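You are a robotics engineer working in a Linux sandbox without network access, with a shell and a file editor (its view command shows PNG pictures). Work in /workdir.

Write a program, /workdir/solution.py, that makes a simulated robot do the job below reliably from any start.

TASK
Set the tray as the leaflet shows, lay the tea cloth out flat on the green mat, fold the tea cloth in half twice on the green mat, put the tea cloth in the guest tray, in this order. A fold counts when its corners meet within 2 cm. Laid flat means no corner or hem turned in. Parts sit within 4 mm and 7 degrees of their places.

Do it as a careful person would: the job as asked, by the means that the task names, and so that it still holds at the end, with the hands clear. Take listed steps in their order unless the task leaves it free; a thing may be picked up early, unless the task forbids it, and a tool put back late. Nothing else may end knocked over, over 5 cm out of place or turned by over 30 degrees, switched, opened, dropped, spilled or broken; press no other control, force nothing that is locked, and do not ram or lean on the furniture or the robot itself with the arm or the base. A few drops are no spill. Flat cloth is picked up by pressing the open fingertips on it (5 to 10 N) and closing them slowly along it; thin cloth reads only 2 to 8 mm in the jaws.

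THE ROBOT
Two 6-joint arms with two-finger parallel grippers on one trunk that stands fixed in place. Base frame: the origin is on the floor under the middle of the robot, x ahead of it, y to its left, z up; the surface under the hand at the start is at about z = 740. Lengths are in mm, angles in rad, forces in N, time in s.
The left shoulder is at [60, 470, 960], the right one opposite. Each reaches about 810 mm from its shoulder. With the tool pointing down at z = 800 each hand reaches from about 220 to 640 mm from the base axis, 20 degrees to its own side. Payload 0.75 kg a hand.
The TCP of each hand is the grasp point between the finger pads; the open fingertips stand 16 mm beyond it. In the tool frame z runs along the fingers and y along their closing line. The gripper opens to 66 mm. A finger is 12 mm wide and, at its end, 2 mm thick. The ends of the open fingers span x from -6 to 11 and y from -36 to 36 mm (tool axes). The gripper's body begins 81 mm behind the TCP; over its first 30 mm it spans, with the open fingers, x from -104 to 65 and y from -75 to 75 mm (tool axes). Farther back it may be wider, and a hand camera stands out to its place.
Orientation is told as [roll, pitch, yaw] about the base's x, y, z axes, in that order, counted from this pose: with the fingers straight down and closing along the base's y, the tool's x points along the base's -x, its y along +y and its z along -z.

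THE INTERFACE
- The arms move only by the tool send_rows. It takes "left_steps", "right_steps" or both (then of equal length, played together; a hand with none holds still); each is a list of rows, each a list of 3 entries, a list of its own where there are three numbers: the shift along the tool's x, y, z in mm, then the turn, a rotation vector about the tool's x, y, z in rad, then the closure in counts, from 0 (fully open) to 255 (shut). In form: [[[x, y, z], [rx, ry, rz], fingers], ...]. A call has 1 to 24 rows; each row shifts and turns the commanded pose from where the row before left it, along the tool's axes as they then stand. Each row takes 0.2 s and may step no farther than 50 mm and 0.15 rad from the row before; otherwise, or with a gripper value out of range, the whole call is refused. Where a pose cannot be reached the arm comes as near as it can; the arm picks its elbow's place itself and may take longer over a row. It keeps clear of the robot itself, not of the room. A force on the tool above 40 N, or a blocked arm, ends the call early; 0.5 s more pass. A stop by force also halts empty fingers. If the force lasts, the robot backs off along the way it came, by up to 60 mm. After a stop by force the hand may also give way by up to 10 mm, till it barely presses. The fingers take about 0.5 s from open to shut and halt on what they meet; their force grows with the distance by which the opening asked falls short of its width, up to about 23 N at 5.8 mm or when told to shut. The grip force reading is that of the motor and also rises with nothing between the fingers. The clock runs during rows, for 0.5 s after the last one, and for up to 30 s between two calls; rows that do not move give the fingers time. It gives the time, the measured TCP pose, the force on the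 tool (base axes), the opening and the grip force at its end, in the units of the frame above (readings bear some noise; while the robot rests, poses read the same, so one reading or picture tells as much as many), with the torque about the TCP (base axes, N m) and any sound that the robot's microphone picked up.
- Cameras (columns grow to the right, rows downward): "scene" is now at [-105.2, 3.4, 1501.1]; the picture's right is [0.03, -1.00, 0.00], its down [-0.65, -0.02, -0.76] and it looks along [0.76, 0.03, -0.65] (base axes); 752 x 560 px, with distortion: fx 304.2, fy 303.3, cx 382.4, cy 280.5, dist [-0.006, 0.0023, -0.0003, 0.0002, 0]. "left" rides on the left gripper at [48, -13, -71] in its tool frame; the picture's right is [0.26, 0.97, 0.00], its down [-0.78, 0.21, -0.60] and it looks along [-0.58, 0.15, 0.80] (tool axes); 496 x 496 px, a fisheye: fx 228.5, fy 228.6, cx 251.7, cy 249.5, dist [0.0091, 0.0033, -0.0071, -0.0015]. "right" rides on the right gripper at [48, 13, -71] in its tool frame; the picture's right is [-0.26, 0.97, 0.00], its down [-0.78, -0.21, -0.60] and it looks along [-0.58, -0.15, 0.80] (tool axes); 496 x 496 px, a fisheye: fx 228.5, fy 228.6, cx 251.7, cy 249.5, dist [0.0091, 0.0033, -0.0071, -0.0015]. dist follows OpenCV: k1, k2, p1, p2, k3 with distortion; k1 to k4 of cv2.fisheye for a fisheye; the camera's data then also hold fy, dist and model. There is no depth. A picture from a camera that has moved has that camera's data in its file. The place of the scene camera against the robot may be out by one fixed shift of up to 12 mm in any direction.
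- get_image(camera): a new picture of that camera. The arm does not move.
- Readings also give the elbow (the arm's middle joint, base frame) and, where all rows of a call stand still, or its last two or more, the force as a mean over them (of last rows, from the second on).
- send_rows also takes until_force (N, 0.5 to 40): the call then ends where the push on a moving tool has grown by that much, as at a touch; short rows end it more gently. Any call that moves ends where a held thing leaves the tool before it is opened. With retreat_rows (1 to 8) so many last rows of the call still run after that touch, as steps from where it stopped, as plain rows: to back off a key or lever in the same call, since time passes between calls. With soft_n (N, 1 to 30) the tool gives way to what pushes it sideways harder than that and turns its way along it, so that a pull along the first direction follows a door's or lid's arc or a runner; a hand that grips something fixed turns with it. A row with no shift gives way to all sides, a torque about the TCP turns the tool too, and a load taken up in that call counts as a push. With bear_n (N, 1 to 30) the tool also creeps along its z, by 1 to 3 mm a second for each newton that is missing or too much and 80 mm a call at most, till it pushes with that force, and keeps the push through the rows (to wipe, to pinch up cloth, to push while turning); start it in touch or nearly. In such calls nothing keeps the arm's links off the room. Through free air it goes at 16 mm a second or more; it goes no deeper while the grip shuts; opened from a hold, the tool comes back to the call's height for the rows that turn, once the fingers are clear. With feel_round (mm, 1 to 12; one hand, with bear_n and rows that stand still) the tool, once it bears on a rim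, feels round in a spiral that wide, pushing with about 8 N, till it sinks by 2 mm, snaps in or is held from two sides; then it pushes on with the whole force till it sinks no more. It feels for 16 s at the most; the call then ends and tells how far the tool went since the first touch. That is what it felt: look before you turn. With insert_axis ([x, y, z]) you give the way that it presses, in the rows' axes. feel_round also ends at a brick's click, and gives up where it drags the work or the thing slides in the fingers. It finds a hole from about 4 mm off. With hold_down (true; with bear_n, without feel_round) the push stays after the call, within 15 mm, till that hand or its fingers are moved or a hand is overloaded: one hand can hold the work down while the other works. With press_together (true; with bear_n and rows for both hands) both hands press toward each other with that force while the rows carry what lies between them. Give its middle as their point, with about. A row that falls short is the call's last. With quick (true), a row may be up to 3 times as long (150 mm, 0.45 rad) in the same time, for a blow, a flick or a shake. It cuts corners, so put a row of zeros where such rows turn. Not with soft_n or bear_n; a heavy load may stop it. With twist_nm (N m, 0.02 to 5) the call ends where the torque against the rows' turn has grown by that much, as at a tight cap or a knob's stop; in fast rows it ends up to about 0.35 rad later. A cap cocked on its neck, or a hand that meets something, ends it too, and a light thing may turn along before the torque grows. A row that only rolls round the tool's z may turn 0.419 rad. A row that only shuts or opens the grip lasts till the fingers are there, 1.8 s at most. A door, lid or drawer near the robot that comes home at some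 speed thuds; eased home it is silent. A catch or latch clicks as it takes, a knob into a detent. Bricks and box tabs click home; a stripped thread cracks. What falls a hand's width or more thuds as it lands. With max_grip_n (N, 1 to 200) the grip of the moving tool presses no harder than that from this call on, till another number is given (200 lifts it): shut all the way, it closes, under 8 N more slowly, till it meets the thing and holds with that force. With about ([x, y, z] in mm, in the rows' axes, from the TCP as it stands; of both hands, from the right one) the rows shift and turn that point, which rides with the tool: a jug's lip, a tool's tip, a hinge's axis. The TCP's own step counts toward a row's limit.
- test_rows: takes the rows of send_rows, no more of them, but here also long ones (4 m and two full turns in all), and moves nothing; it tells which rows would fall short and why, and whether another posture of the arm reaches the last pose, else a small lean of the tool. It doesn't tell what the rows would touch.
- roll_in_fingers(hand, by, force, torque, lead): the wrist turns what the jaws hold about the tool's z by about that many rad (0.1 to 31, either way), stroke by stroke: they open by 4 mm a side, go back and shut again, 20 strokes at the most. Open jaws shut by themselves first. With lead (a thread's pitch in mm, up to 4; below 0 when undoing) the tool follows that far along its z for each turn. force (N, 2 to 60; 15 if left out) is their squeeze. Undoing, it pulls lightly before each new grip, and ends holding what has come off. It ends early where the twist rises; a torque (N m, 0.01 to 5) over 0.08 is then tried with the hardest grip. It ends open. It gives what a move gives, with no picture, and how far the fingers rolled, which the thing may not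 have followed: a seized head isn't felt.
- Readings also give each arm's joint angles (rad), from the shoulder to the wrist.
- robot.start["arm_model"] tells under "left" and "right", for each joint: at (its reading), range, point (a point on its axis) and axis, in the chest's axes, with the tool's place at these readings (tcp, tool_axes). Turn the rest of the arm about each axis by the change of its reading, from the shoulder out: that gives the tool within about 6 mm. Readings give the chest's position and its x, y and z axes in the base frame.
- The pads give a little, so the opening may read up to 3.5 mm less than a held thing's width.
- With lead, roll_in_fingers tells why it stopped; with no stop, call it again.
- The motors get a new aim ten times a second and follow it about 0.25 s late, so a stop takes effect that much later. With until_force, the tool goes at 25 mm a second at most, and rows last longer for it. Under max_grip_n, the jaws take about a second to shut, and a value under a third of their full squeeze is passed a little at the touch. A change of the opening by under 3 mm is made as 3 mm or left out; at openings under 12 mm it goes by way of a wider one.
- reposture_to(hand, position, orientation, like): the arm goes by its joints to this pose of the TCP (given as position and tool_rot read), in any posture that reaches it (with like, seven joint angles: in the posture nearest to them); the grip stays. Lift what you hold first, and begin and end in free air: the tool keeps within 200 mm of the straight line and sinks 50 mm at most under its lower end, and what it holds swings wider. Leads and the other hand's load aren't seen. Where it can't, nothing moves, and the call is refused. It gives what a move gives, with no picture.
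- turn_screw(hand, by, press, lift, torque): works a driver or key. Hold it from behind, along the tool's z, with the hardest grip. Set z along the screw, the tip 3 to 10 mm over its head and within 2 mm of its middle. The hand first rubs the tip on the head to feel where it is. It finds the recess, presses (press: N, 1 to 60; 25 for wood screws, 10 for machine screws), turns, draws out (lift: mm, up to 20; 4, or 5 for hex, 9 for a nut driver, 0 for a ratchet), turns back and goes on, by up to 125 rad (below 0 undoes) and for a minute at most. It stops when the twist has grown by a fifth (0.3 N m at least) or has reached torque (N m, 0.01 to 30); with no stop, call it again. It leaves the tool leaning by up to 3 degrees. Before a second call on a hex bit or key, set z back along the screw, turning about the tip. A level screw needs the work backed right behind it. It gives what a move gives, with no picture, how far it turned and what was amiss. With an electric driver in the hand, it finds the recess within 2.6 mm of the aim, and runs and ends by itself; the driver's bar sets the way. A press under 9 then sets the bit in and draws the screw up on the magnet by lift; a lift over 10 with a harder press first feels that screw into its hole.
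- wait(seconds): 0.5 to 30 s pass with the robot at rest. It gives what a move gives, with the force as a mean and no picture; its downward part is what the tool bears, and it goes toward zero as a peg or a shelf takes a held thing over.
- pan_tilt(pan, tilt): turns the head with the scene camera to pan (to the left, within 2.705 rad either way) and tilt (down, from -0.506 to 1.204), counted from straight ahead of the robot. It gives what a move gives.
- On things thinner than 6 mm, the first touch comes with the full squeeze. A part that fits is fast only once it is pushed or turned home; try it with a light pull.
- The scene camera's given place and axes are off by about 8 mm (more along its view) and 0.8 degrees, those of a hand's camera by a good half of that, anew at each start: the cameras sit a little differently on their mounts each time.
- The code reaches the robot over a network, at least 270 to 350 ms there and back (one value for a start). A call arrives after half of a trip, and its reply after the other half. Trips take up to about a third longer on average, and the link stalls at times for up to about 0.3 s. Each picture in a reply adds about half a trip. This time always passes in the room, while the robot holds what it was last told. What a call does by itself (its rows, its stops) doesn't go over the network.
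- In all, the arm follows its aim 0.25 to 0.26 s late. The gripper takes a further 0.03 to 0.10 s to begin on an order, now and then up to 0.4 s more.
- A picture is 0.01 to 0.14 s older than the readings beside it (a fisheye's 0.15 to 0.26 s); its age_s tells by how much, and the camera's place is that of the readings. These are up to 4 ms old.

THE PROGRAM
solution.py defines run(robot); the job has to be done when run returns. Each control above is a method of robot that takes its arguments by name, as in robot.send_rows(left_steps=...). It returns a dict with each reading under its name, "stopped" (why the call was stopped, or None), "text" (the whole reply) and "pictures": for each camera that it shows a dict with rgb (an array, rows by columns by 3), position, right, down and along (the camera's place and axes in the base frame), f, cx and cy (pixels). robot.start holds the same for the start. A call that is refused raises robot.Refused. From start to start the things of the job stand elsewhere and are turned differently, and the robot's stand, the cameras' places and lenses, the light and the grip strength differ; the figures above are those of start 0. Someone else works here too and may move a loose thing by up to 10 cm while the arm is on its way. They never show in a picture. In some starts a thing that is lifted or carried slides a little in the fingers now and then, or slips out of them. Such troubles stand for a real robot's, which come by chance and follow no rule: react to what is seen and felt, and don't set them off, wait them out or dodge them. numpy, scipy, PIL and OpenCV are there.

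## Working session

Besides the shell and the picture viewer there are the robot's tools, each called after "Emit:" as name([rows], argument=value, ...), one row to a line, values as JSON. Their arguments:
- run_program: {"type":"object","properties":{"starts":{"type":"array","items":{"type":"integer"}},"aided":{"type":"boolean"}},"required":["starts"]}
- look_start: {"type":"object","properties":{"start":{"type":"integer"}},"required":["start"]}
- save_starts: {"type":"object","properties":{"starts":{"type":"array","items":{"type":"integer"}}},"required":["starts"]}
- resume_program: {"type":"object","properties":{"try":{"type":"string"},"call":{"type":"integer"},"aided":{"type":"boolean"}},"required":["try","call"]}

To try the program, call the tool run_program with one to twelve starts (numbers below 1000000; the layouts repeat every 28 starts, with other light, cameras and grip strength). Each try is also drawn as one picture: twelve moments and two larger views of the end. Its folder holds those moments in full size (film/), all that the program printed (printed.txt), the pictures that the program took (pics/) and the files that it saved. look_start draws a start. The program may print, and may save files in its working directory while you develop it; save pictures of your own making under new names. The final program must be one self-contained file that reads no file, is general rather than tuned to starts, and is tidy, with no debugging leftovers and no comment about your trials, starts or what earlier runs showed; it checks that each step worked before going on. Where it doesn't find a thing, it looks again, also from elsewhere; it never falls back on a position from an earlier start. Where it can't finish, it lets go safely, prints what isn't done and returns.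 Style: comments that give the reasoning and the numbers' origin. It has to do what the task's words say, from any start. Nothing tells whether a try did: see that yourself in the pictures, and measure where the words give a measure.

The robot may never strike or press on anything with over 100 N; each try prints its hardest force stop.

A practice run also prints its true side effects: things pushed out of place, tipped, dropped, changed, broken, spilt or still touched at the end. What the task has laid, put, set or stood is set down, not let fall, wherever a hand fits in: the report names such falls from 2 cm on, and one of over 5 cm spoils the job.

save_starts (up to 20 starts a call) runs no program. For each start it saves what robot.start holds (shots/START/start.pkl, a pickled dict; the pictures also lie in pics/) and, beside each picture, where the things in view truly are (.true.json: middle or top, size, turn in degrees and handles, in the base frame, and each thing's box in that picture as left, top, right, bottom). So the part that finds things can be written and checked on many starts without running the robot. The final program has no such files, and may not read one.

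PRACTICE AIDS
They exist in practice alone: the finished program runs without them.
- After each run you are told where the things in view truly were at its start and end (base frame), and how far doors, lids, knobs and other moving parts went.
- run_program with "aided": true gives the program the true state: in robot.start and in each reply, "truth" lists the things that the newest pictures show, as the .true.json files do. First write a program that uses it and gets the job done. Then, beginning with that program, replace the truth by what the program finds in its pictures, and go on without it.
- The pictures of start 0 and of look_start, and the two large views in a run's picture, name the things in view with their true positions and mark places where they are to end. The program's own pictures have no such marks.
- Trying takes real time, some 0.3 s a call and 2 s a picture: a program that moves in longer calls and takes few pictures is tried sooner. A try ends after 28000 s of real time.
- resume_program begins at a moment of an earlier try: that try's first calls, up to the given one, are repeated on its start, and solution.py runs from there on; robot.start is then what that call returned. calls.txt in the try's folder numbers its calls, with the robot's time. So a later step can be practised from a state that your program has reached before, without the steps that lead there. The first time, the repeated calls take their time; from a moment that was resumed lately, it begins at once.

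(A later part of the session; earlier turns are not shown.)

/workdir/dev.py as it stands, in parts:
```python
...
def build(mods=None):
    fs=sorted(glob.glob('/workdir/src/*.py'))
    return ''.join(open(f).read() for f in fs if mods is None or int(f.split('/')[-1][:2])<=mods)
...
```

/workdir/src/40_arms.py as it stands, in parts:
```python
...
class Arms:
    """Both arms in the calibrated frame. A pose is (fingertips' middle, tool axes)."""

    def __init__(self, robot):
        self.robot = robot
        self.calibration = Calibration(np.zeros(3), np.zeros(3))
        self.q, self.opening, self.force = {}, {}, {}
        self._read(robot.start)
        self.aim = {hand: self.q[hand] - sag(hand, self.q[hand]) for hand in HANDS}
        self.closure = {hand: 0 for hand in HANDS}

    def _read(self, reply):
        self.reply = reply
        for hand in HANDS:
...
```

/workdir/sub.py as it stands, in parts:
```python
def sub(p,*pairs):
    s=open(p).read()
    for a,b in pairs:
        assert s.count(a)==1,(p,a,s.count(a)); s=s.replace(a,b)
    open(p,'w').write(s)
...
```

```bash
cd /workdir; cat > /tmp/p3.py <<'E'
from sub import *
sub('src/40_arms.py',('''    """Both arms in the calibrated frame. A pose is (fingertips' middle, tool axes)."""

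''','''    """Both arms in the calibrated frame. A pose is (fingertips' middle, tool axes)."""

    spare = 1.0                         # share of the usual margin that is kept from the joints' limits

'''))
E
PYTHONPATH=. python3 /tmp/p3.py; python3 -c "
import dev; open('/tmp/full.py','w').write(dev.build())"; python3 -m pyflakes /tmp/full.py; cat exp/e64.py; cat src/82_spreading.py
```

```text
@harness
def run(robot):
    lay=layout(robot); A=Arms(robot); calibrate(A); P('layout',lay,'t',A.reply['time'])
    if lay in FULL:
        K=setting(A); K.set_tray(); A.park(); A.look('scene')
        P('SET',A.reply['time'],{p.name:((tp(A,p.name)[0]-K.seat_of(p)[0]).round(1).tolist(),tp(A,p.name)[1]) for p in PARTS},[p.name for p in K.strayed()]); J=Dev(K)
    else:
        J=job(A); t=A.calibration.value['tray']
        J.room.put('mug',np.r_[world(t,[100,-48]),0],(58,58),851.,28.); J.room.put('bowl',np.r_[world(t,[100,48]),0],(58,58),776.,28.)
    J.fold_and_stow(); P('DONE',gaps(),local(J.tray,J.survey().place)-COMPARTMENT)


TURNED_IN = 19.0        # a corner's bluntness from which its tip counts as turned in


class Spreading(ClothHands):
    """Gets the cloth out of its basket and flat on the mat. Each round looks at how it lies
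    and does the one thing that helps most."""
    nudged = False      # whether the basket has been moved
    untuckings = 0      # rounds in which a tip was turned in

    def spread(self):
        """Returns the flat cloth's outline."""
        tried, held, strokes, lack, hangs = [], [], 0, np.inf, 0
        while self.arms.reply["time"] < PATIENCE:
            shape = self.survey()
            corners = shape.square()
            on_basket = (self.room.beside("basket", shape.outline) < 8).mean()
            try:
                if on_basket < 0.3 and self.make_room(shape):
                    continue
                # It folds true along its stripes and askew across them, so they are to run from hand to hand.
                stripes = shape.stripes()
                crosswise = abs(stripes[0]) > 0.85 and 0 < hangs < 9
                if corners and not crosswise:
                    before, lack = lack, self.lack_of(shape, corners)
                    # Strokes take out ripples. The longer they fail to help, the more of a ripple may stay.
                    strokes += 1 if lack < 0.8 * before else 2 if lack < 4 else 4
                    if lack < min(1 + 0.05 * max(strokes - 1, 0) + 0.15 * max(hangs - 3, 0), 2.1):
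                        return shape
                    if strokes < 14 and self.smooth(shape, corners):
                        continue
                    if lack < 1.6:
                        return shape
                strokes, lack = 0, np.inf
                # The right hand's first corner is also the one by which the cloth left the basket.
                worn = held[1:] if hangs == 1 else []
                along = stripes * (2.2 if crosswise else 1.2 * (shape.area > 0.72 * CLOTH ** 2))
                pair = None if on_basket > 0.3 else self.best_pair(shape, tried, held, worn, along, on_basket > 0.03)
                hangs += bool(pair or crosswise)
                if pair:
                    held = self.hang_and_lay(*pair)
                elif on_basket > 0.85:
                    self.out_of_basket(shape, tried)
                else:
                    self.draw_out(shape, tried, on_basket > 0.03)
            except Trouble as trouble:
                self.recover(trouble)
        raise OutOfTime("the tea cloth would not lie flat")

    def recover(self, trouble):
        """After a slip or a stop: set down what is still held, and free the hands."""
        print("trying again:", trouble)
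        poses = {hand: self.arms.pose(hand) for hand in HANDS if self.arms.holds(hand)}
        if len(poses) == 2 or any(point[2] > TABLE + 60 for point, _ in poses.values()):
            with suppress(Trouble):
                self.set_down(poses)
        with suppress(Trouble):
            self.let_go(HANDS)

    def set_down(self, poses):
        """Lower what the hands hold as far as there is room, drawing it toward the mat's middle."""
        middle = np.mean([point for point, _ in poses.values()], 0)
        aside = np.array([self.mat[0] - 60, np.mean(self.free_width())]) - middle[:2]
        for height in np.arange(TABLE + 14, middle[2], 15.0):
            for share in (1.0, 0.5, 0.0):
                low = {hand: self.arms.swung(hand, at(point[:2] + share * aside, height),
                                             tool_axes(yaw_of(axes), CORNER_TILT), most=0.8)
                       for hand, (point, axes) in poses.items()}
                if all(self.fits(hand, pose, 32.0) for hand, pose in low.items()):
                    with suppress(Crowded):
                        return self.arms.move(low, 14)

    @staticmethod
    def repeats(tried, points):
        """How often these spots have been tried already."""
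        return sum(np.shape(old) == np.shape(points) and norm(old - points).max() < 20 for old in tried)

    # ---- onto the mat

    def out_of_basket(self, shape, tried):
        """Draw the cloth onto the mat by the smoother of its two corners on that side."""
        hand = "left"
        over = self.arms.reaching(hand, at(shape.place[:2], BASKET_FLOOR + 5))
        shape = over and self.close_up({hand: over}, 190.0, 340.0)[hand]
        if shape is None:
            raise Trouble("the tea cloth was not found in its basket")
        options = []
        box = rectangle(shape.place, shape.size)
        for corner, before, after in zip(box, np.roll(box, 1, 0), np.roll(box, -1, 0)):
            inward = unit(unit(before - corner) + unit(after - corner))
            spot = corner + 57 * inward
            # Blue hardly tells the stripes from the ground, so its changes are the shadows of folds.
            patch = corner + 45 * inward + np.mgrid[-12:13:2, -12:13:2].reshape(2, -1).T
            rough = np.log(shape.view.colours(at(patch, shape.z))[:, 2] + 5).std()
            # Facing outward, the hand can tilt toward the mat later.
            pose = at(spot, BASKET_FLOOR), tool_axes(bearing(-inward))
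            if self.arms.reaches(hand, pose):
                options.append((rough + (inward[1] < 0) + 2 * self.repeats(tried, spot), pose, inward))
        if not options:
            raise Trouble("the basket is out of reach")
        _, pose, inward = min(options, key=lambda option: option[0])
        tried.append(pose[0][:2])
        if self.pinch({hand: pose}, WIDE_GRIP - 4, lift=45.0):
            raise Trouble("the tea cloth could not be pinched in its basket")
        self.drag(hand, self.mat[:2] + [-20, -20], inward)

    def make_room(self, shape):
        """An empty basket that stands on the mat, and leaves the hands no room beside the cloth,
        is nudged aside from within: once, and by 35 mm only. Returns whether it was."""
        if self.nudged or np.ptp(self.free_width()) > CLOTH + 65:
            return False
        place = self.room.things["basket"][0]
        way = left_of(heading(wrap(place[2], np.pi / 2)))
        line = place[:2] + np.arange(150.0)[:, None] * way
        # Wall and finger together take up 15 mm.
        touch = line[np.argmax(self.room.beside("basket", line) > 0)] - 15 * way
        start, end = (self.arms.reaching("left", at(touch + ahead * way, TABLE + 16), 0.0) for ahead in (-25, 35))
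        if not start or not end or shape.depth(start[0][:2]) > -15:
            return False
        self.nudged = True
        self.come_over({"left": (start[0] + 50 * UP, start[1])}, 0.0)
        self.arms.move({"left": [start, end, (end[0] - at(12 * way, 0.0), end[1])]}, 6)
        self.back_off(["left"])
        return True

    def drag(self, hand, goal, inward):
        """Draw a held corner to goal, or as far as the hand reaches, with the cloth trailing."""
        point, axes = self.arms.pose(hand)
        way = goal - point[:2]
        axes = tool_axes(yaw_of(axes) + np.clip(wrap(bearing(-way) - bearing(inward)), -1.2, 1.2))
        for share in np.arange(1, 0.1, -0.05):
            end = point[:2] + share * way
            path = [self.arms.swung(hand, at(xy, z), axes)
                    for xy, z in ((end - 0.3 * share * way, max(point[2], TABLE + 15)), (end, TABLE + 12))]
            if all(path) and self.touching(hand, end, yaw_of(axes), 50.0):
                self.arms.move({hand: path}, 12)
                return self.unpinch([hand], 50.0)
        raise Trouble("there is no room to draw the tea cloth out")

    def draw_out(self, shape, tried, from_basket):
        """Draw the cloth by one corner: away from the basket, or else toward the mat's far or near side."""
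        options = []
        for corner in shape.corners:
            if from_basket:
                goal = self.mat[:2] + [40, -165]
            else:
                goal = np.array([self.mat[0] + 150 * np.sign(self.mat[0] - shape.place[0]), np.mean(self.free_width())])
            for hand in HANDS:
                for pose in self.corner_poses(hand, shape, corner)[:1]:
                    behind = (shape.place[:2] - corner.tip) @ unit(goal - shape.place[:2])
                    cost = behind + 40 * corner.angle + 0.3 * norm(goal - SHOULDER[hand][:2])
                    options.append((cost + 100 * self.repeats(tried, corner.tip), hand, corner, pose, goal))
        if not options:
            raise Trouble("no corner of the tea cloth is within reach")
        _, hand, corner, pose, goal = min(options, key=lambda option: option[0])
        tried.append(corner.tip)
        self.pinch_corners({hand: corner}, {hand: pose})
        self.drag(hand, goal, corner.inward)

    # ---- opening it by its own weight

    def best_pair(self, shape, tried, held, worn, along, hems_only):
        """The two corners most likely to be the ends of one hem, by hand; the pinches there; whether the
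        cloth then trails away from the robot; and whether a hem was seen. held: where it was last let go.
        worn: corners that another pinch would crease for good. along: the way that the hem had better
        run, the longer the more so."""
        options = []
        for first in shape.corners:
            for second in shape.corners:
                line = first.tip - second.tip
                # Going counter-clockwise from first to second, the bulk of the cloth lies to the left.
                if norm(line) < 140 or (shape.outline.mean(0) - first.tip) @ left_of(line) > 0:
                    continue
                hem = shape.hem(first, second)
                # The weights are log odds, fitted to pictures of crumpled cloth with known corners.
                merit = sum(0.8 * abs(c.striped) + 1.6 * (c.angle < 1.75) - 0.7 * (c.angle > 2) for c in (first, second))
                merit += 0.7 * hem - max(norm(line) - CLOTH, 0) / 20
                # On a cloth that lies nearly open, a short side ends in a tuck: that has to hang free.
                merit -= max(CLOTH - 10 - norm(line), 0) / (12 if shape.area > 0.72 * CLOTH ** 2 else 100)
                merit -= max(Shape.STEP * len(shape.edge(first, second)) - CLOTH - 20, 0) / 17
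                # Weight opens only the folds that run across the hang, so the next hem is another.
                merit -= 2.5 * all(any(norm(c.tip - spot) < 75 for spot in held) for c in (first, second))
                merit -= 1.5 * self.repeats(tried, np.array([first.tip, second.tip]))
                merit -= 1.2 * any(norm(c.tip - spot) < 75 for c in (first, second) for spot in worn)
                merit -= (unit(line) @ left_of(along)) ** 2
                for away in (True, False):
                    across = unit(line)[1] * (1 if away else -1)
                    if across > -0.3 and (hem or not hems_only):
                        options.append((merit + 0.5 * away + 0.2 * across, first, second, away, hem))
        for _, first, second, away, hem in sorted(options, key=lambda option: -option[0])[:12]:
            corners = dict(zip(HANDS, (first, second) if away else (second, first)))
            lefts, rights = (self.corner_poses(hand, shape, corners[hand]) for hand in HANDS)
            for i, j in sorted(np.ndindex(len(lefts), len(rights)), key=sum):
                poses = {"left": lefts[i], "right": rights[j]}
                if hands_apart([lefts[i], rights[j]]) > 15 \
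                        and self.hanging_route(Pair(self.arms, self.room, poses, upright=True), away, hem):
                    tried.append(np.array([first.tip, second.tip]))
                    return corners, poses, away, hem
        return None

    def hanging_route(self, pair, away, hem, squared=1.0):
        """The stations up into the air and those down onto the mat, or None if out of reach.
        squared is the share of the turn that would bring the hem in line with the mat. The cloth
        is laid the way round that it was picked up; otherwise the held hem tucks in."""
        low, high = self.free_width()
        y = np.clip(0.0, *sorted([min(low + 185, (low + high) / 2), max(high - 185, (low + high) / 2)]))
        turned = squared * wrap(np.pi / 2 - pair.start[3])
        # The pinches sit 27 mm from the hem and gather 40 mm more; an unknown hold may hang longer.
        length = CLOTH - 67 if hem else CLOTH - 30
        middle = np.array([np.mean(self.free_depth(y - HALF, y + HALF)), y])
        way = heading(pair.start[3] + turned - np.pi / 2) * (1 if away else -1)
        end = pair.station(middle - 130 * way, TABLE + 12, turned)
        for ahead in np.arange(190.0, 90.0, -15.0):
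            start = pair.station(middle + ahead * way, TABLE + length + 60, turned)
            up = rising(pair.start, np.r_[(start[:2] + end[:2]) / 2, start[2:]])
            down = np.r_[[start], laying(start, end, length)]
            clear = self.room.beside("leaflet", start[:2] + np.array([[0, -150], [0, 150]])).min() > 15
            if clear and pair.paths(np.r_[up, down]):
                return up, down
        return None

    def hang_and_lay(self, corners, poses, away, hem):
        """Lift the cloth by two corners, so that it falls open, and lay it down again. Returns where they lie."""
        insets = self.pinch_corners(corners, poses)
        pair = Pair(self.arms, self.room, {hand: self.arms.pose(hand) for hand in HANDS}, upright=True)
        route = next(filter(None, (self.hanging_route(pair, away, hem, squared) for squared in (1.0, 0.8, 0.6))), None)
        if route is None:
            raise Trouble("the tea cloth can't be lifted from where it is held")
        up, down = route
        pair.go(up, STEADY)
        # Each pinch has gathered the hem as far as its inner fingertip.
        taut = CLOTH - (sum(insets.values()) + CORNER_GRIP) / np.sqrt(2) if hem else 340.0
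        for span in np.arange(taut, pair.start[4] + 5, -15.0):
            if pair.paths([np.r_[station[:4], span] for station in np.r_[up[-1:], down]]):
                pair.go([np.r_[up[-1, :4], span]], 5, until_force=7.0)
                down[:, 4] = np.clip(norm(self.arms.pose("left")[0] - self.arms.pose("right")[0]), pair.start[4], span)
                break
        pair.go(down[:2], 14)
        self.arms.grip(HANDS, [0] * 4)      # the swinging dies away
        pair.go(down[2:], 12)
        spots = [self.arms.pose(hand)[0][:2] for hand in HANDS]
        self.unpinch(HANDS, 50.0)
        return spots

    # ---- smoothing

    def goal_of(self, tips):
        """The place nearest to the present one at which the whole square is on the mat."""
        place = square_place(tips)
        low, high = self.free_width()
        near, far = self.free_depth(low, high)
        middle, size = np.array([near + far, low + high]) / 2, np.array([far - near, high - low])
        most = np.clip((size.min() - CLOTH - 16) / CLOTH, 0.0, 0.12)
        yaw = self.mat[2] + np.clip(place[2] - self.mat[2], -most, most)
        room = np.maximum(size / 2 - HALF * (1 + abs(yaw - self.mat[2])) - 14, 0)
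        return np.r_[middle + np.clip(place[:2] - middle, -room, room), yaw]

    def lack_of(self, shape, corners):
        """Below 1 if the cloth lies flat on the mat. Flat, the outline measures 97 % of the
        square, and its tips come within 8 mm of the square's; a turned-in hem takes 7 % or more."""
        tips = np.array([corner.tip for corner in corners])
        askew = norm(tips - rectangle(square_place(tips), (CLOTH, CLOTH))).max()
        astray = norm(rectangle(square_place(tips), (CLOTH, CLOTH)) - rectangle(self.goal_of(tips), (CLOTH, CLOTH))).max()
        blunt = min(1 + (max(map(shape.bluntness, corners)) - TURNED_IN) / 3, 3)
        return max(askew / 8, astray / 11, (0.975 - shape.area / CLOTH ** 2) / 0.025, blunt)

    def untucking(self, tucked, starts, outward):
        """Strokes for a turned-in tip. It can't be seen which way it is turned, so two kinds take turns,
        with a round of plain strokes after each."""
        self.untuckings += 1
        opposite = (tucked + 2) % 4
        hands = HANDS if tucked >= 2 else HANDS[::-1]
        if self.untuckings % 4 == 1:        # turned under, it unrolls as the cloth is drawn away from it
            return [{hand: (starts[opposite], 32 * outward[opposite])} for hand in hands[::-1]]
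        if self.untuckings % 4 == 3:        # turned over, it is ploughed open while the other hand holds still
            return [dict(zip(hands, ((starts[k], way * outward[k]) for k, way in ((tucked, 52), (opposite, 3)))))]
        return []

    def smooth(self, shape, corners):
        """Stroke two spots on the outline outward to where they belong. Returns whether that could be done."""
        tips = np.array([corner.tip for corner in corners])
        goal = self.goal_of(tips)
        shift = goal[:2] - tips.mean(0)
        outward = unit(rectangle(goal, (1, 1)) - goal[:2])
        ways = rectangle(goal, (CLOTH, CLOTH)) - tips
        # Cloth can be pulled but not pushed, and the soft joints give 4 mm.
        ways += outward * (4 + np.maximum(-(ways * outward).sum(1, keepdims=True), 0))
        # Pressed on, a turned-in tip would stay so for good.
        blunt = np.array([shape.bluntness(corner) for corner in corners])
        starts = np.array([shape.inside(tip, -way, depth) for tip, way, depth in zip(tips, outward, 20 + 16 * (blunt > TURNED_IN))])
        options = []
        if blunt.max() > TURNED_IN and shape.area > 0.9 * CLOTH ** 2:
            options += [(np.inf, strokes) for strokes in self.untucking(blunt.argmax(), starts, outward)]
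        for left, right in ((3, 1), (2, 0), (3, 0), (2, 1)):
            diagonal = abs(left - right) == 2
            merit = norm(ways[[left, right]]).sum() * (1 if diagonal else 0.7)
            options.append((merit, {"left": (starts[left], ways[left]), "right": (starts[right], ways[right])}))
        for across in heading(square_place(tips)[2] + np.array([0, np.pi / 2])):
            # A ripple that runs out at two sides draws them in; it is pulled out where that shows most.
            ends = min(shape.chords(across), key=lambda ends: norm(ends[1] - ends[0]))
            lack = CLOTH - 3 - norm(ends[1] - ends[0])
            pulls = [(end - 20 * s * across, s * (lack / 2 + 4) * across) for end, s in zip(ends, (-1, 1))]
            options += [(lack + 4, dict(zip(HANDS, order))) for order in (pulls[::-1], pulls)]
        if norm(shift) > 20:
            # It has to move as a whole: by the middle of the hem that goes ahead.
            middles = (tips + np.roll(tips, -1, 0)) / 2
            middle = middles[np.argmax(middles @ shift)]
            start = shape.inside(middle, unit(tips.mean(0) - middle), 20.0)
            options += [(3 * norm(shift) + SIDE[hand] * start[1] / 100, {hand: (start, 1.1 * shift)}) for hand in HANDS]
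        return any(self.stroke({hand: [start, start + way] for hand, (start, way) in strokes.items()})
                   for _, strokes in sorted(options, key=lambda option: -option[0]))
python3.13: No module named pyflakes
```

```bash
cd /workdir; cat src/70_seeing_cloth.py src/80_cloth.py
```

```text
# -------------------------------------------------------- seeing the cloth

CLOTH = 300.0                       # the side of the square tea cloth
HALF = CLOTH / 2
STRIPES = np.array([1, 3, 5]) / 6   # where its white stripes meet two of its hems


def cloth_mask(plan):
    """The blue parts and the stripes and sheen between them."""
    blue = opened(is_blue(plan.image), 3)
    beside = cv2.distanceTransform(np.uint8(~blue), cv2.DIST_L2, 3) < 7 / plan.scale
    return opened(closed(closed(blue, int(11 / plan.scale) | 1) | (beside & is_pale(plan.image, -0.17)), int(9 / plan.scale) | 1), 3)


def edges_at(outline, index, steps):
    """The ways of the two stretches so many steps before and after a point of an outline, and where they would meet."""
    stretches = [outline[(index + s * steps) % len(outline)] for s in (-1, 1)]
    back, ahead = (unit(stretch[-5:].mean(0) - stretch[:5].mean(0)) for stretch in stretches)
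    a, b = (stretch.mean(0) for stretch in stretches)
    return back, ahead, a + np.linalg.lstsq(np.stack([back, -ahead], 1), b - a, rcond=None)[0][0] * back


class Corner:
    """A tip of an outline: where it is, its angle, and which way the cloth lies from it."""

    def __init__(self, outline, index):
        self.index, self.point = index, outline[index]
        back, ahead, tip = edges_at(outline, index, np.arange(4, 17))
        self.angle = (bearing(back) - bearing(ahead)) % (2 * np.pi)
        self.inward = heading(bearing(ahead) + self.angle / 2)
        self.tip = tip if norm(outline - tip).min() < 6 else self.point     # blur rounds it off by less


class Shape:
    """The cloth's outline on a level plane, counter-clockwise in steps of 2 mm."""
    STEP = 2.0

    def __init__(self, view, outline, z):
        self.view, self.z = view, z
        if cv2.contourArea(np.float32(outline), oriented=True) < 0:
            outline = outline[::-1]
        outline = sum(np.roll(outline, k, 0) for k in range(-2, 3)) / 5
        ring = np.concatenate([outline, outline[:1]])
        run = np.r_[0, np.cumsum(norm(np.diff(ring, axis=0)))]
        self.outline = np.stack([np.interp(np.arange(0, run[-1], self.STEP), run, c) for c in ring.T], 1)
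        self.area = area(self.outline)
        self.place, self.size = box_of(self.outline)
        back, ahead = (np.roll(self.outline, k, 0) - self.outline for k in (11, -11))
        angle = (bearing(back) - bearing(ahead)) % (2 * np.pi)
        sharpest = angle <= np.min([np.roll(angle, k) for k in range(-10, 11)], 0)
        self.corners = [Corner(self.outline, i) for i in np.flatnonzero(sharpest & (angle < 2.45))]
        for corner in self.corners:
            self._judge(corner)

    @classmethod
    def seen(cls, view, centre, size, z=TABLE + 2, scale=1.0, least_area=6000):
        plan = Plan(view, centre, size, z, scale)
        found = plan.blobs(cloth_mask(plan), least_area)
        return cls(view, found[0], z) if found else None

    def depth(self, points):
        """How far inside the outline points lie; negative outside."""
        ring = np.float32(self.outline)
        points = np.asarray(points, float)
        found = [cv2.pointPolygonTest(ring, tuple(p), True) for p in points.reshape(-1, 2)]
        return np.reshape(found, points.shape[:-1])

    def edge(self, first, second):
        """The outline from one corner on to another."""
        count = (second.index - first.index) % len(self.outline)
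        return np.roll(self.outline, -first.index, 0)[:count + 1]

    def _stripes(self, corner, way):
        """How far from a corner white stripes meet the outline, going on (1) or back (-1)."""
        steps = np.arange(9, 50)
        rim = self.outline[(corner.index + way * steps) % len(self.outline)]
        along = unit(np.roll(self.outline, -4, 0) - np.roll(self.outline, 4, 0))
        inward = left_of(along[(corner.index + way * steps) % len(self.outline)])
        red = np.mean([self.view.colours(at(rim + depth * inward, self.z))[:, 0] for depth in (10, 13, 16)], 0)
        # A stripe gives back about three times the red of the blue ground; sheen up to 1.5 times.
        peaks = (red > 1.6 * np.percentile(red, 40)) & (red >= np.roll(red, 1)) & (red >= np.roll(red, -1))
        return norm(rim[peaks] - corner.tip)

    def _judge(self, corner):
        """At a real corner a stripe meets one of the two hems a sixth of the side away, and none
        meets the other. striped says which (1 ahead, -1 back); it is 0 at the end of a fold."""
        corner.striped = 0
        if 0.9 < corner.angle < 2.0:
            ahead, back = self._stripes(corner, 1), self._stripes(corner, -1)
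            for way, these, others in ((1, ahead, back), (-1, back, ahead)):
                if len(these) and (abs(these - STRIPES[0] * CLOTH) < 13).all() and not (others < 75).any():
                    corner.striped = way

    def stripes(self):
        """The way that the stripes run: across the prevailing change of red."""
        plan = Plan(self.view, self.place[:2], 420.0, self.z, 2.0)
        inside = cv2.fillPoly(np.zeros(plan.image.shape[:2], np.uint8),
                              [np.int32((self.outline - plan.origin)[:, ::-1] / plan.scale)], 1)
        along_x, along_y = np.gradient(np.log(plan.image[..., 0] + 5))
        changes = (along_x + 1j * along_y)[cv2.erode(inside, np.ones((13, 13))) > 0]
        return left_of(heading(np.angle((changes ** 2).sum()) / 2))

    def hem(self, first, second, pleats=0.0):
        """Whether the outline from one corner to the next could be one whole hem, with that share more in pleats."""
        length = self.STEP * (len(self.edge(first, second)) - 1)
        return 0.8 - pleats < length / CLOTH < 1.1 + pleats and norm(first.tip - second.tip) > (0.85 - pleats) * length

    def bluntness(self, corner):
        """How far a corner falls short of where its hems would meet, and more for an obtuse angle.
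        A flat one rates about 0 and seldom over 16; a tip turned in by 12 mm rates 21 to 30."""
        index = np.argmax(self.outline @ unit(corner.point - self.place[:2]))
        return 25 * (corner.angle - np.pi / 2) - self.depth(edges_at(self.outline, index, np.arange(13, 34))[2])

    def nearest(self, point, within=np.inf):
        """The corner nearest to a point; None if there is none so near."""
        near = [corner for corner in self.corners if norm(corner.tip - point) < within]
        return min(near, key=lambda corner: norm(corner.tip - point), default=None)

    def outmost(self, way, point, within):
        """The outline's farthest point along `way` among those near point."""
        near = self.outline[norm(self.outline - point) < within]
        if not len(near):
            raise Trouble("the tea cloth is not where it should be")
        return near[np.argmax(near @ way)]

    def inside(self, point, way, depth):
        """The spot on the line through point along `way` where it has entered the cloth by depth."""
        line = point + np.arange(-40.0, 60.0)[:, None] * way
        return line[np.argmax(self.depth(line) > 0)] + depth * way

    def chords(self, across):
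        """Cuts through the outline along `across`, clear of its two sides: their ends, (n, 2, 2)."""
        s, t = self.outline @ across, self.outline @ left_of(across)
        stations = np.linspace(t.min() + 30, t.max() - 30, 12)
        ends = np.array([[s[near].min(), s[near].max()] for near in abs(t - stations[:, None]) < self.STEP])
        return ends[..., None] * across + stations[:, None, None] * left_of(across)

    def square(self):
        """The four corners, counter-clockwise from the near right, if the cloth lies open with
        no more than ripples in it; else None."""
        corners = [self.nearest(point, 60) for point in rectangle(self.place, self.size)]
        if all(corners) and self.area > 0.75 * CLOTH ** 2 and all(
                first.angle < 2.3 and self.hem(first, second, 0.1) for first, second in zip(corners, corners[1:] + corners)):
            return corners
        return None


def square_place(tips):
    """The place (x, y, yaw) of the square that fits four tips best."""
    centre, model = tips.mean(0), rectangle(np.zeros(3), (1, 1))
    return np.r_[centre, np.arctan2((left_of(model) * (tips - centre)).sum(), (model * (tips - centre)).sum())]


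# ------------------------------------------------------ handling the cloth

PATIENCE = 1400.0       # s on the robot's clock, some twice the job, after which it is not laid out anew
PINCH_FORCE = 7.0       # N on the open fingertips; the task says 5 to 10
CORNER_GRIP = 42.0      # openings to pinch from: narrow at a corner, to gather little,
WIDE_GRIP = 58.0        # and wide where it is crumpled, so that all layers buckle
CORNER_TILT = 0.3       # keeps the grippers' bodies apart at the two ends of a hem
# How a hanging strip comes down taut while its foot stays put, from a catenary that
# friction just holds: the hand's way ahead and its height, as shares of the length.
LAYING = np.array([[0, 1.05], [0.17, 0.93], [0.35, 0.82], [0.52, 0.69], [0.68, 0.54], [0.8, 0.41],
                   [0.88, 0.29], [0.94, 0.18], [0.98, 0.08], [1, 0]])


def rising(start, end):
    """Stations from one to another, up first and across later."""
    shares = np.arange(1, 7)[:, None] / 6
    return start + shares ** np.array([1.5, 1.5, 0.8, 1.5, 1.5])[:len(start)] * (end - start)


def laying(start, end, length):
    """Stations that lay down what hangs by that length. What the way has beyond the length
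    is used up early: brushing over the mat turns the hem backward, so that it can't tuck in."""
    way = norm((end - start)[:2])
    brushed = np.minimum(np.linspace(0, 2.2, len(LAYING)), 1) * max(way - length, 0)
    ahead = LAYING[:, 0] * length + brushed
    stations = start + (ahead / ahead[-1])[:, None] * (end - start)
    stations[:, 2] = end[2] + LAYING[:, 1] * length
    return stations


def upper(axes):
    """The way from a leaning hand's middle to its upper finger; nil if both are level."""
    return axes[:, 1] * np.clip(axes[2, 1] / 0.4, -1, 1)


class Pair:
    """Both hands as they hold one line of the cloth. A station is that line's middle (x, y, z),
    its bearing from the right hand to the left, and its length."""

    def __init__(self, arms, room, poses, upright=False):
        self.arms, self.room = arms, room
        left, right = (poses[hand][0] for hand in HANDS)
        self.start = np.r_[(left + right) / 2, bearing(left - right), norm((left - right)[:2])]
        self.axes = {hand: tool_axes(yaw_of(axes), CORNER_TILT) if upright else axes
                     for hand, (_, axes) in poses.items()}

    def station(self, xy, z, turned=0.0):
        return np.r_[xy, z, self.start[3] + turned, self.start[4]]

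    def paths(self, stations):
        """The hands' poses at the stations; None if they can't reach or would meet."""
        paths = {hand: [] for hand in HANDS}
        for x, y, z, angle, span in stations:
            swing = about_z(angle - self.start[3])
            poses = [self.arms.swung(hand, at([x, y] + SIDE[hand] * span / 2 * heading(angle), z),
                                     swing @ self.axes[hand]) for hand in HANDS]
            if not all(poses) or hands_apart(poses) < 0 or min(self.room.clearance(pose, 0.0) for pose in poses) < 3:
                return None
            for hand, pose in zip(HANDS, poses):
                paths[hand].append(pose)
        return paths

    def go(self, stations, speed, **options):
        paths = self.paths(stations)
        if paths is None:
            raise Trouble("the hands can't reach where the cloth has to go")
        self.arms.move(paths, speed, **options)


class ClothHands:
    """Looking at the cloth, pinching it, stroking it and letting it go."""

    def __init__(self, setting):
        self.arms, self.room, self.mat, self.tray = setting.arms, setting.room, setting.mat, setting.tray
        self.follow_tray = setting.follow_tray

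    def survey(self):
        """The cloth's outline from the scene camera, with the hands out of the way."""
        self.arms.park()
        scene = self.arms.look("scene")
        self.room.find_leaflet(scene, self.mat)
        self.room.find_basket(scene, self.tray)
        shape = Shape.seen(scene, self.mat[:2], (560, 1300))
        for hand in HANDS:
            if shape is None:       # each hand looks from above at its side of the table
                self.arms.move({hand: self.arms.reaching(hand, np.array([400.0, 200 * SIDE[hand], 1000.0]), 0.0, 0.3)})
                shape = Shape.seen(self.arms.look(hand), self.mat[:2], (560, 1300))
                self.arms.park([hand])
        if shape is None:
            raise Trouble("the tea cloth is not to be seen")
        return shape

    def free_width(self):
        """The stretch of y over which the mat is free of the basket."""
        ys = self.mat[1] + np.arange(-200.0, 201.0, 2.0)
        xs = self.mat[0] + np.arange(-170.0, 171.0, 20.0)
        free = self.room.beside("basket", np.stack(np.meshgrid(xs, ys), -1)).min(1) > 0
        return ys[0], ys[np.argmin(np.r_[free, False]) - 1]

    def free_depth(self, low, high):
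        """The stretch of x over which the mat, from y = low to high, is free of the leaflet."""
        xs = self.mat[0] + np.arange(-190.0, 191.0, 2.0)
        free = self.room.beside("leaflet", np.stack(np.meshgrid(xs, np.linspace(low, high, 12)), -1)).min(0) > 0
        return xs[0], xs[np.argmin(np.r_[free, False]) - 1]

    def fits(self, hand, pose, opening):
        return pose is not None and self.arms.reaches(hand, pose) and self.room.clearance(pose, opening) > 2

    def come_over(self, poses, opening):
        """To low poses; from afar by way of a height that clears all on the table."""
        if not all(poses.values()):
            raise Trouble("the tea cloth is out of reach")
        paths = {}
        for hand, (point, axes) in poses.items():
            above = None
            if norm((self.arms.pose(hand)[0] - point)[:2]) > 100:
                above = self.arms.swung(hand, at(point + [0, 50 * SIDE[hand], 0], max(point[2], 880.0)), axes)
            paths[hand] = [above or (point, axes), (point, axes)]
        self.arms.move(paths, opening=opening)

    def close_up(self, poses, height, size):
        """Hover over the poses and outline the cloth there with each hand's own camera."""
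        self.come_over({hand: self.arms.swung(hand, point + height * UP, axes) or (point + 45 * UP, axes)
                        for hand, (point, axes) in poses.items()}, FULL_OPEN)
        self.arms.grip(poses, [FULL_OPEN])
        return {hand: Shape.seen(self.arms.look(hand), point, size, point[2], size / 400, 1000)
                for hand, (point, _) in poses.items()}

    def touching(self, hand, xy, yaw, opening, liked=0.0):
        """Both fingertips on the cloth round xy, closing across yaw, and tilted as near to `liked` as
        reach and room allow. The tilt is about the closing line, so that both fingers press alike."""
        floor = TRAY_FLOOR if self.room.beside("tray", xy) < 0 else TABLE
        for tilt in sorted(np.arange(-0.32, 0.86, 0.04), key=lambda tilt: abs(tilt - liked)):
            axes = tool_axes(yaw, tilt)
            # Tilted, a fingertip stands on its corner, 5 mm from its middle.
            point = at(xy, floor) - axes @ np.array([5.0, 0, 0.9]) * np.clip(tilt / 0.15, -1, 1)
            if self.arms.reaches(hand, (point, axes)) and self.arms.joints(hand, (point + 45 * UP, axes)) is not None \
                    and self.room.clearance((point, axes), opening, ["tray"] * (floor > TABLE)) > 4:
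                return point, axes
        return None

    def corner_pose(self, hand, shape, corner, yaw, opening=CORNER_GRIP):
        """The pinch nearest to a corner that has both fingertips well on the cloth, or None.
        A pinch far from the tip would crumple it, so a narrow corner is first tried astride."""
        across = left_of(heading(yaw)) * (opening / 2 + 1)
        line = corner.tip + np.arange(-10, 11, 2)[:, None] * left_of(corner.inward)
        for inset in np.arange(22.0, 37.0 if opening == CORNER_GRIP else 80.0, 2.0):
            spots = line + inset * corner.inward
            margins = np.minimum(shape.depth(spots + across), shape.depth(spots - across))
            if margins.max() > 5.5:
                return self.touching(hand, spots[margins.argmax()], yaw, opening, CORNER_TILT)
        spots = line + 24 * corner.inward
        if opening == CORNER_GRIP and abs(heading(yaw) @ corner.inward) > 0.65:
            return self.touching(hand, spots[shape.depth(spots).argmax()], yaw, opening, CORNER_TILT)
        return None

    def corner_poses(self, hand, shape, corner):
        """The best few pinches. Closing across the corner leaves the least crease; other ways
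        serve where reach or room forbid that."""
        poses = []
        for twist in (0.0, 0.4, -0.4, 0.8, -0.8, np.pi / 2):
            for flip in (0.0, np.pi):
                pose = len(poses) < 5 and self.corner_pose(hand, shape, corner, bearing(corner.inward) + twist + flip)
                poses += [pose] if pose else []
        return poses

    def bear_down(self, poses, force):
        """From just above, press the fingertips on the cloth. Returns each aim's height over its pose."""
        self.arms.move({hand: (point - 2 * UP, axes) for hand, (point, axes) in poses.items()}, SLOW, free=False)
        return {hand: raised - 2 for hand, raised in self.arms.press(poses, force).items()}

    def pinch(self, poses, opening, lift=20.0, within=np.inf):
        """Press the open fingertips on the cloth, close slowly and lift a little. Returns the hands
        that got nothing. within is how far off the hands may come down along their closing lines."""
        arms, aimed = self.arms, poses
        self.come_over({hand: (point + 30 * UP, axes) for hand, (point, axes) in poses.items()}, opening)
        for last in (False, False, True):
            self.bear_down(aimed, PINCH_FORCE)
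            off = {hand: (arms.pose(hand)[0] - point) @ axes[:, 1] for hand, (point, axes) in poses.items()}
            aimed = {hand: (point - off[hand] * axes[:, 1], axes) for hand, (point, axes) in aimed.items() if abs(off[hand]) > within}
            if last or not aimed:
                break
            arms.move({hand: (arms.pose(hand)[0] + 4 * UP, axes) for hand, (_, axes) in aimed.items()}, SLOW)
            arms.move({hand: (point + 30 * UP, axes) for hand, (point, axes) in aimed.items()}, 14)
        # Under 12 mm the jaws go by way of a wider opening, so the last step is one jump.
        arms.glide(poses, np.linspace(opening, 14, 9)[1:])
        arms.grip(poses, [0, 0])
        arms.move({hand: (point + lift * UP, axes) for hand, (point, axes) in poses.items()}, SLOW)
        return [hand for hand in poses if not arms.holds(hand)]

    def pinch_corners(self, corners, poses):
        """Pinch {hand: corner} at about these poses, each placed anew by a close look.
        Returns how far from the tips the hands hold."""
        insets = {}
        for opening in (CORNER_GRIP, WIDE_GRIP):
            for hand, near in self.close_up(poses, 70.0, 180.0).items():
                # A corner that stands up shows elsewhere from here than from the scene camera.
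                on_cloth = near is not None and near.depth(poses[hand][0][:2]) > 0
                found = near and (near.nearest(corners[hand].tip, 25 if on_cloth else 45) or corners[hand])
                pose = found and self.corner_pose(hand, near, found, yaw_of(poses[hand][1]), opening)
                if not pose and not on_cloth:
                    raise Trouble("a corner of the tea cloth is not where it was")
                pose = pose or poses[hand]
                poses, insets[hand] = {**poses, hand: pose}, norm(pose[0][:2] - found.tip)
            poses = {hand: poses[hand] for hand in self.pinch(poses, opening)}
            if not poses:
                return insets
        raise Trouble("a corner of the tea cloth could not be pinched")

    def unpinch(self, hands, opening):
        """The pinch backwards: pressing while the fingers open irons its crease out."""
        poses = {}
        for hand in hands:
            point, axes = self.arms.pose(hand)
            poses[hand] = self.touching(hand, point[:2], yaw_of(axes), opening, CORNER_TILT)
        pressing = {hand: pose for hand, pose in poses.items() if pose}
        if pressing and hands_apart([pressing.get(hand) or self.arms.pose(hand) for hand in HANDS]) > 2:
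            self.bear_down(pressing, PINCH_FORCE - 1)
        self.arms.glide(hands, np.r_[np.linspace(14, opening, 6), opening, opening])
        self.back_off(hands)

    def let_go(self, hands):
        self.arms.grip(hands, [32.0])
        self.back_off(hands)

    def slip_off(self, hand, aside=None):
        """A leaning hand lets go: the lower finger stays while the jaws open, then slides out from
        under. It goes that way aside if there is room, which leaves the layers as they lie; else back."""
        arms = self.arms
        point, axes = arms.pose(hand)
        point = point + 7 * upper(axes)
        arms.move({hand: (point, axes)}, 4, opening=14.0)
        arms.grip([hand], [14.0])

        def leaving(way, legs):     # the hand rights itself meanwhile, or its wrist would meet the trunk
            return [arms.unwound(hand, point + at(out * way, rise), turn(righted * unit(np.cross(UP, axes[:, 2]))) @ axes, arms.q[hand][5])
                    for out, rise, righted in legs]

        paths = [leaving(aside, ((22, rise, 0.0), (45, rise + 21, 0.12), (55, 80, 0.3))) for rise in (4, 10, 16) if aside is not None]
        path = next((path for path in paths if all(pose and self.room.clearance(pose, 14.0) > 0 for pose in path)),
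                    leaving(-unit(axes[:2, 2]), ((20, 16, 0.12), (33, 48, 0.25), (36, 95, 0.3))))
        for legs, opening in ((path[:1], 14.0), (path[1:], (14.0, 60.0))):
            if any(legs):
                arms.move({hand: [pose for pose in legs if pose]}, SLOW, opening)

    def back_off(self, hands):
        try:
            self.arms.shift(hands, lambda axes: (12 * UP, 20 * UP - 50 * axes[:, 2]), 14)
        except Crowded:
            self.arms.shift(hands, lambda axes: (25 * UP,), 14)

    def stroking(self, hand, points):
        """The ways to hold a hand with shut fingers on its way through these points, the plainest first."""
        outward = bearing(np.mean(points, 0) - SHOULDER[hand][:2])
        farthest = max(points, key=lambda xy: norm(xy - SHOULDER[hand][:2]))
        for twist, tilt in ((0.0, 0.0), (0.0, 0.5), (0.6, 0.3), (-0.6, 0.3), (1.2, 0.2), (-1.2, 0.2)):
            pose = self.touching(hand, farthest, outward + twist, 0.0, tilt)
            tilt = pose and np.arcsin(pose[1][:2, 2] @ heading(outward + twist))
            path = pose and [self.touching(hand, xy, outward + twist, 0.0, tilt) for xy in points]
            if path and all(path):
                yield path

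    def stroke(self, lines):
        """Press shut fingertips on the cloth and slide them through lines[hand]: the cloth clings
        to them more than to the mat. Returns whether there was room for that."""
        lines = {hand: lines[hand] for hand in HANDS if hand in lines}
        choices = product(*(self.stroking(hand, points) for hand, points in lines.items()))
        paths = next((dict(zip(lines, paths)) for paths in choices
                      if len(paths) == 1 or min(map(hands_apart, zip(*paths))) > 8), None)
        if paths is None:
            return False
        starts = {hand: path[0] for hand, path in paths.items()}
        self.come_over({hand: (point + 35 * UP, axes) for hand, (point, axes) in starts.items()}, 0.0)
        heights = self.bear_down(starts, PINCH_FORCE)
        self.arms.move({hand: [(point + (heights[hand] - 1) * UP, axes) for point, axes in path]
                        for hand, path in paths.items()}, SLOW, free=False)
        self.back_off(paths)
        return True
```

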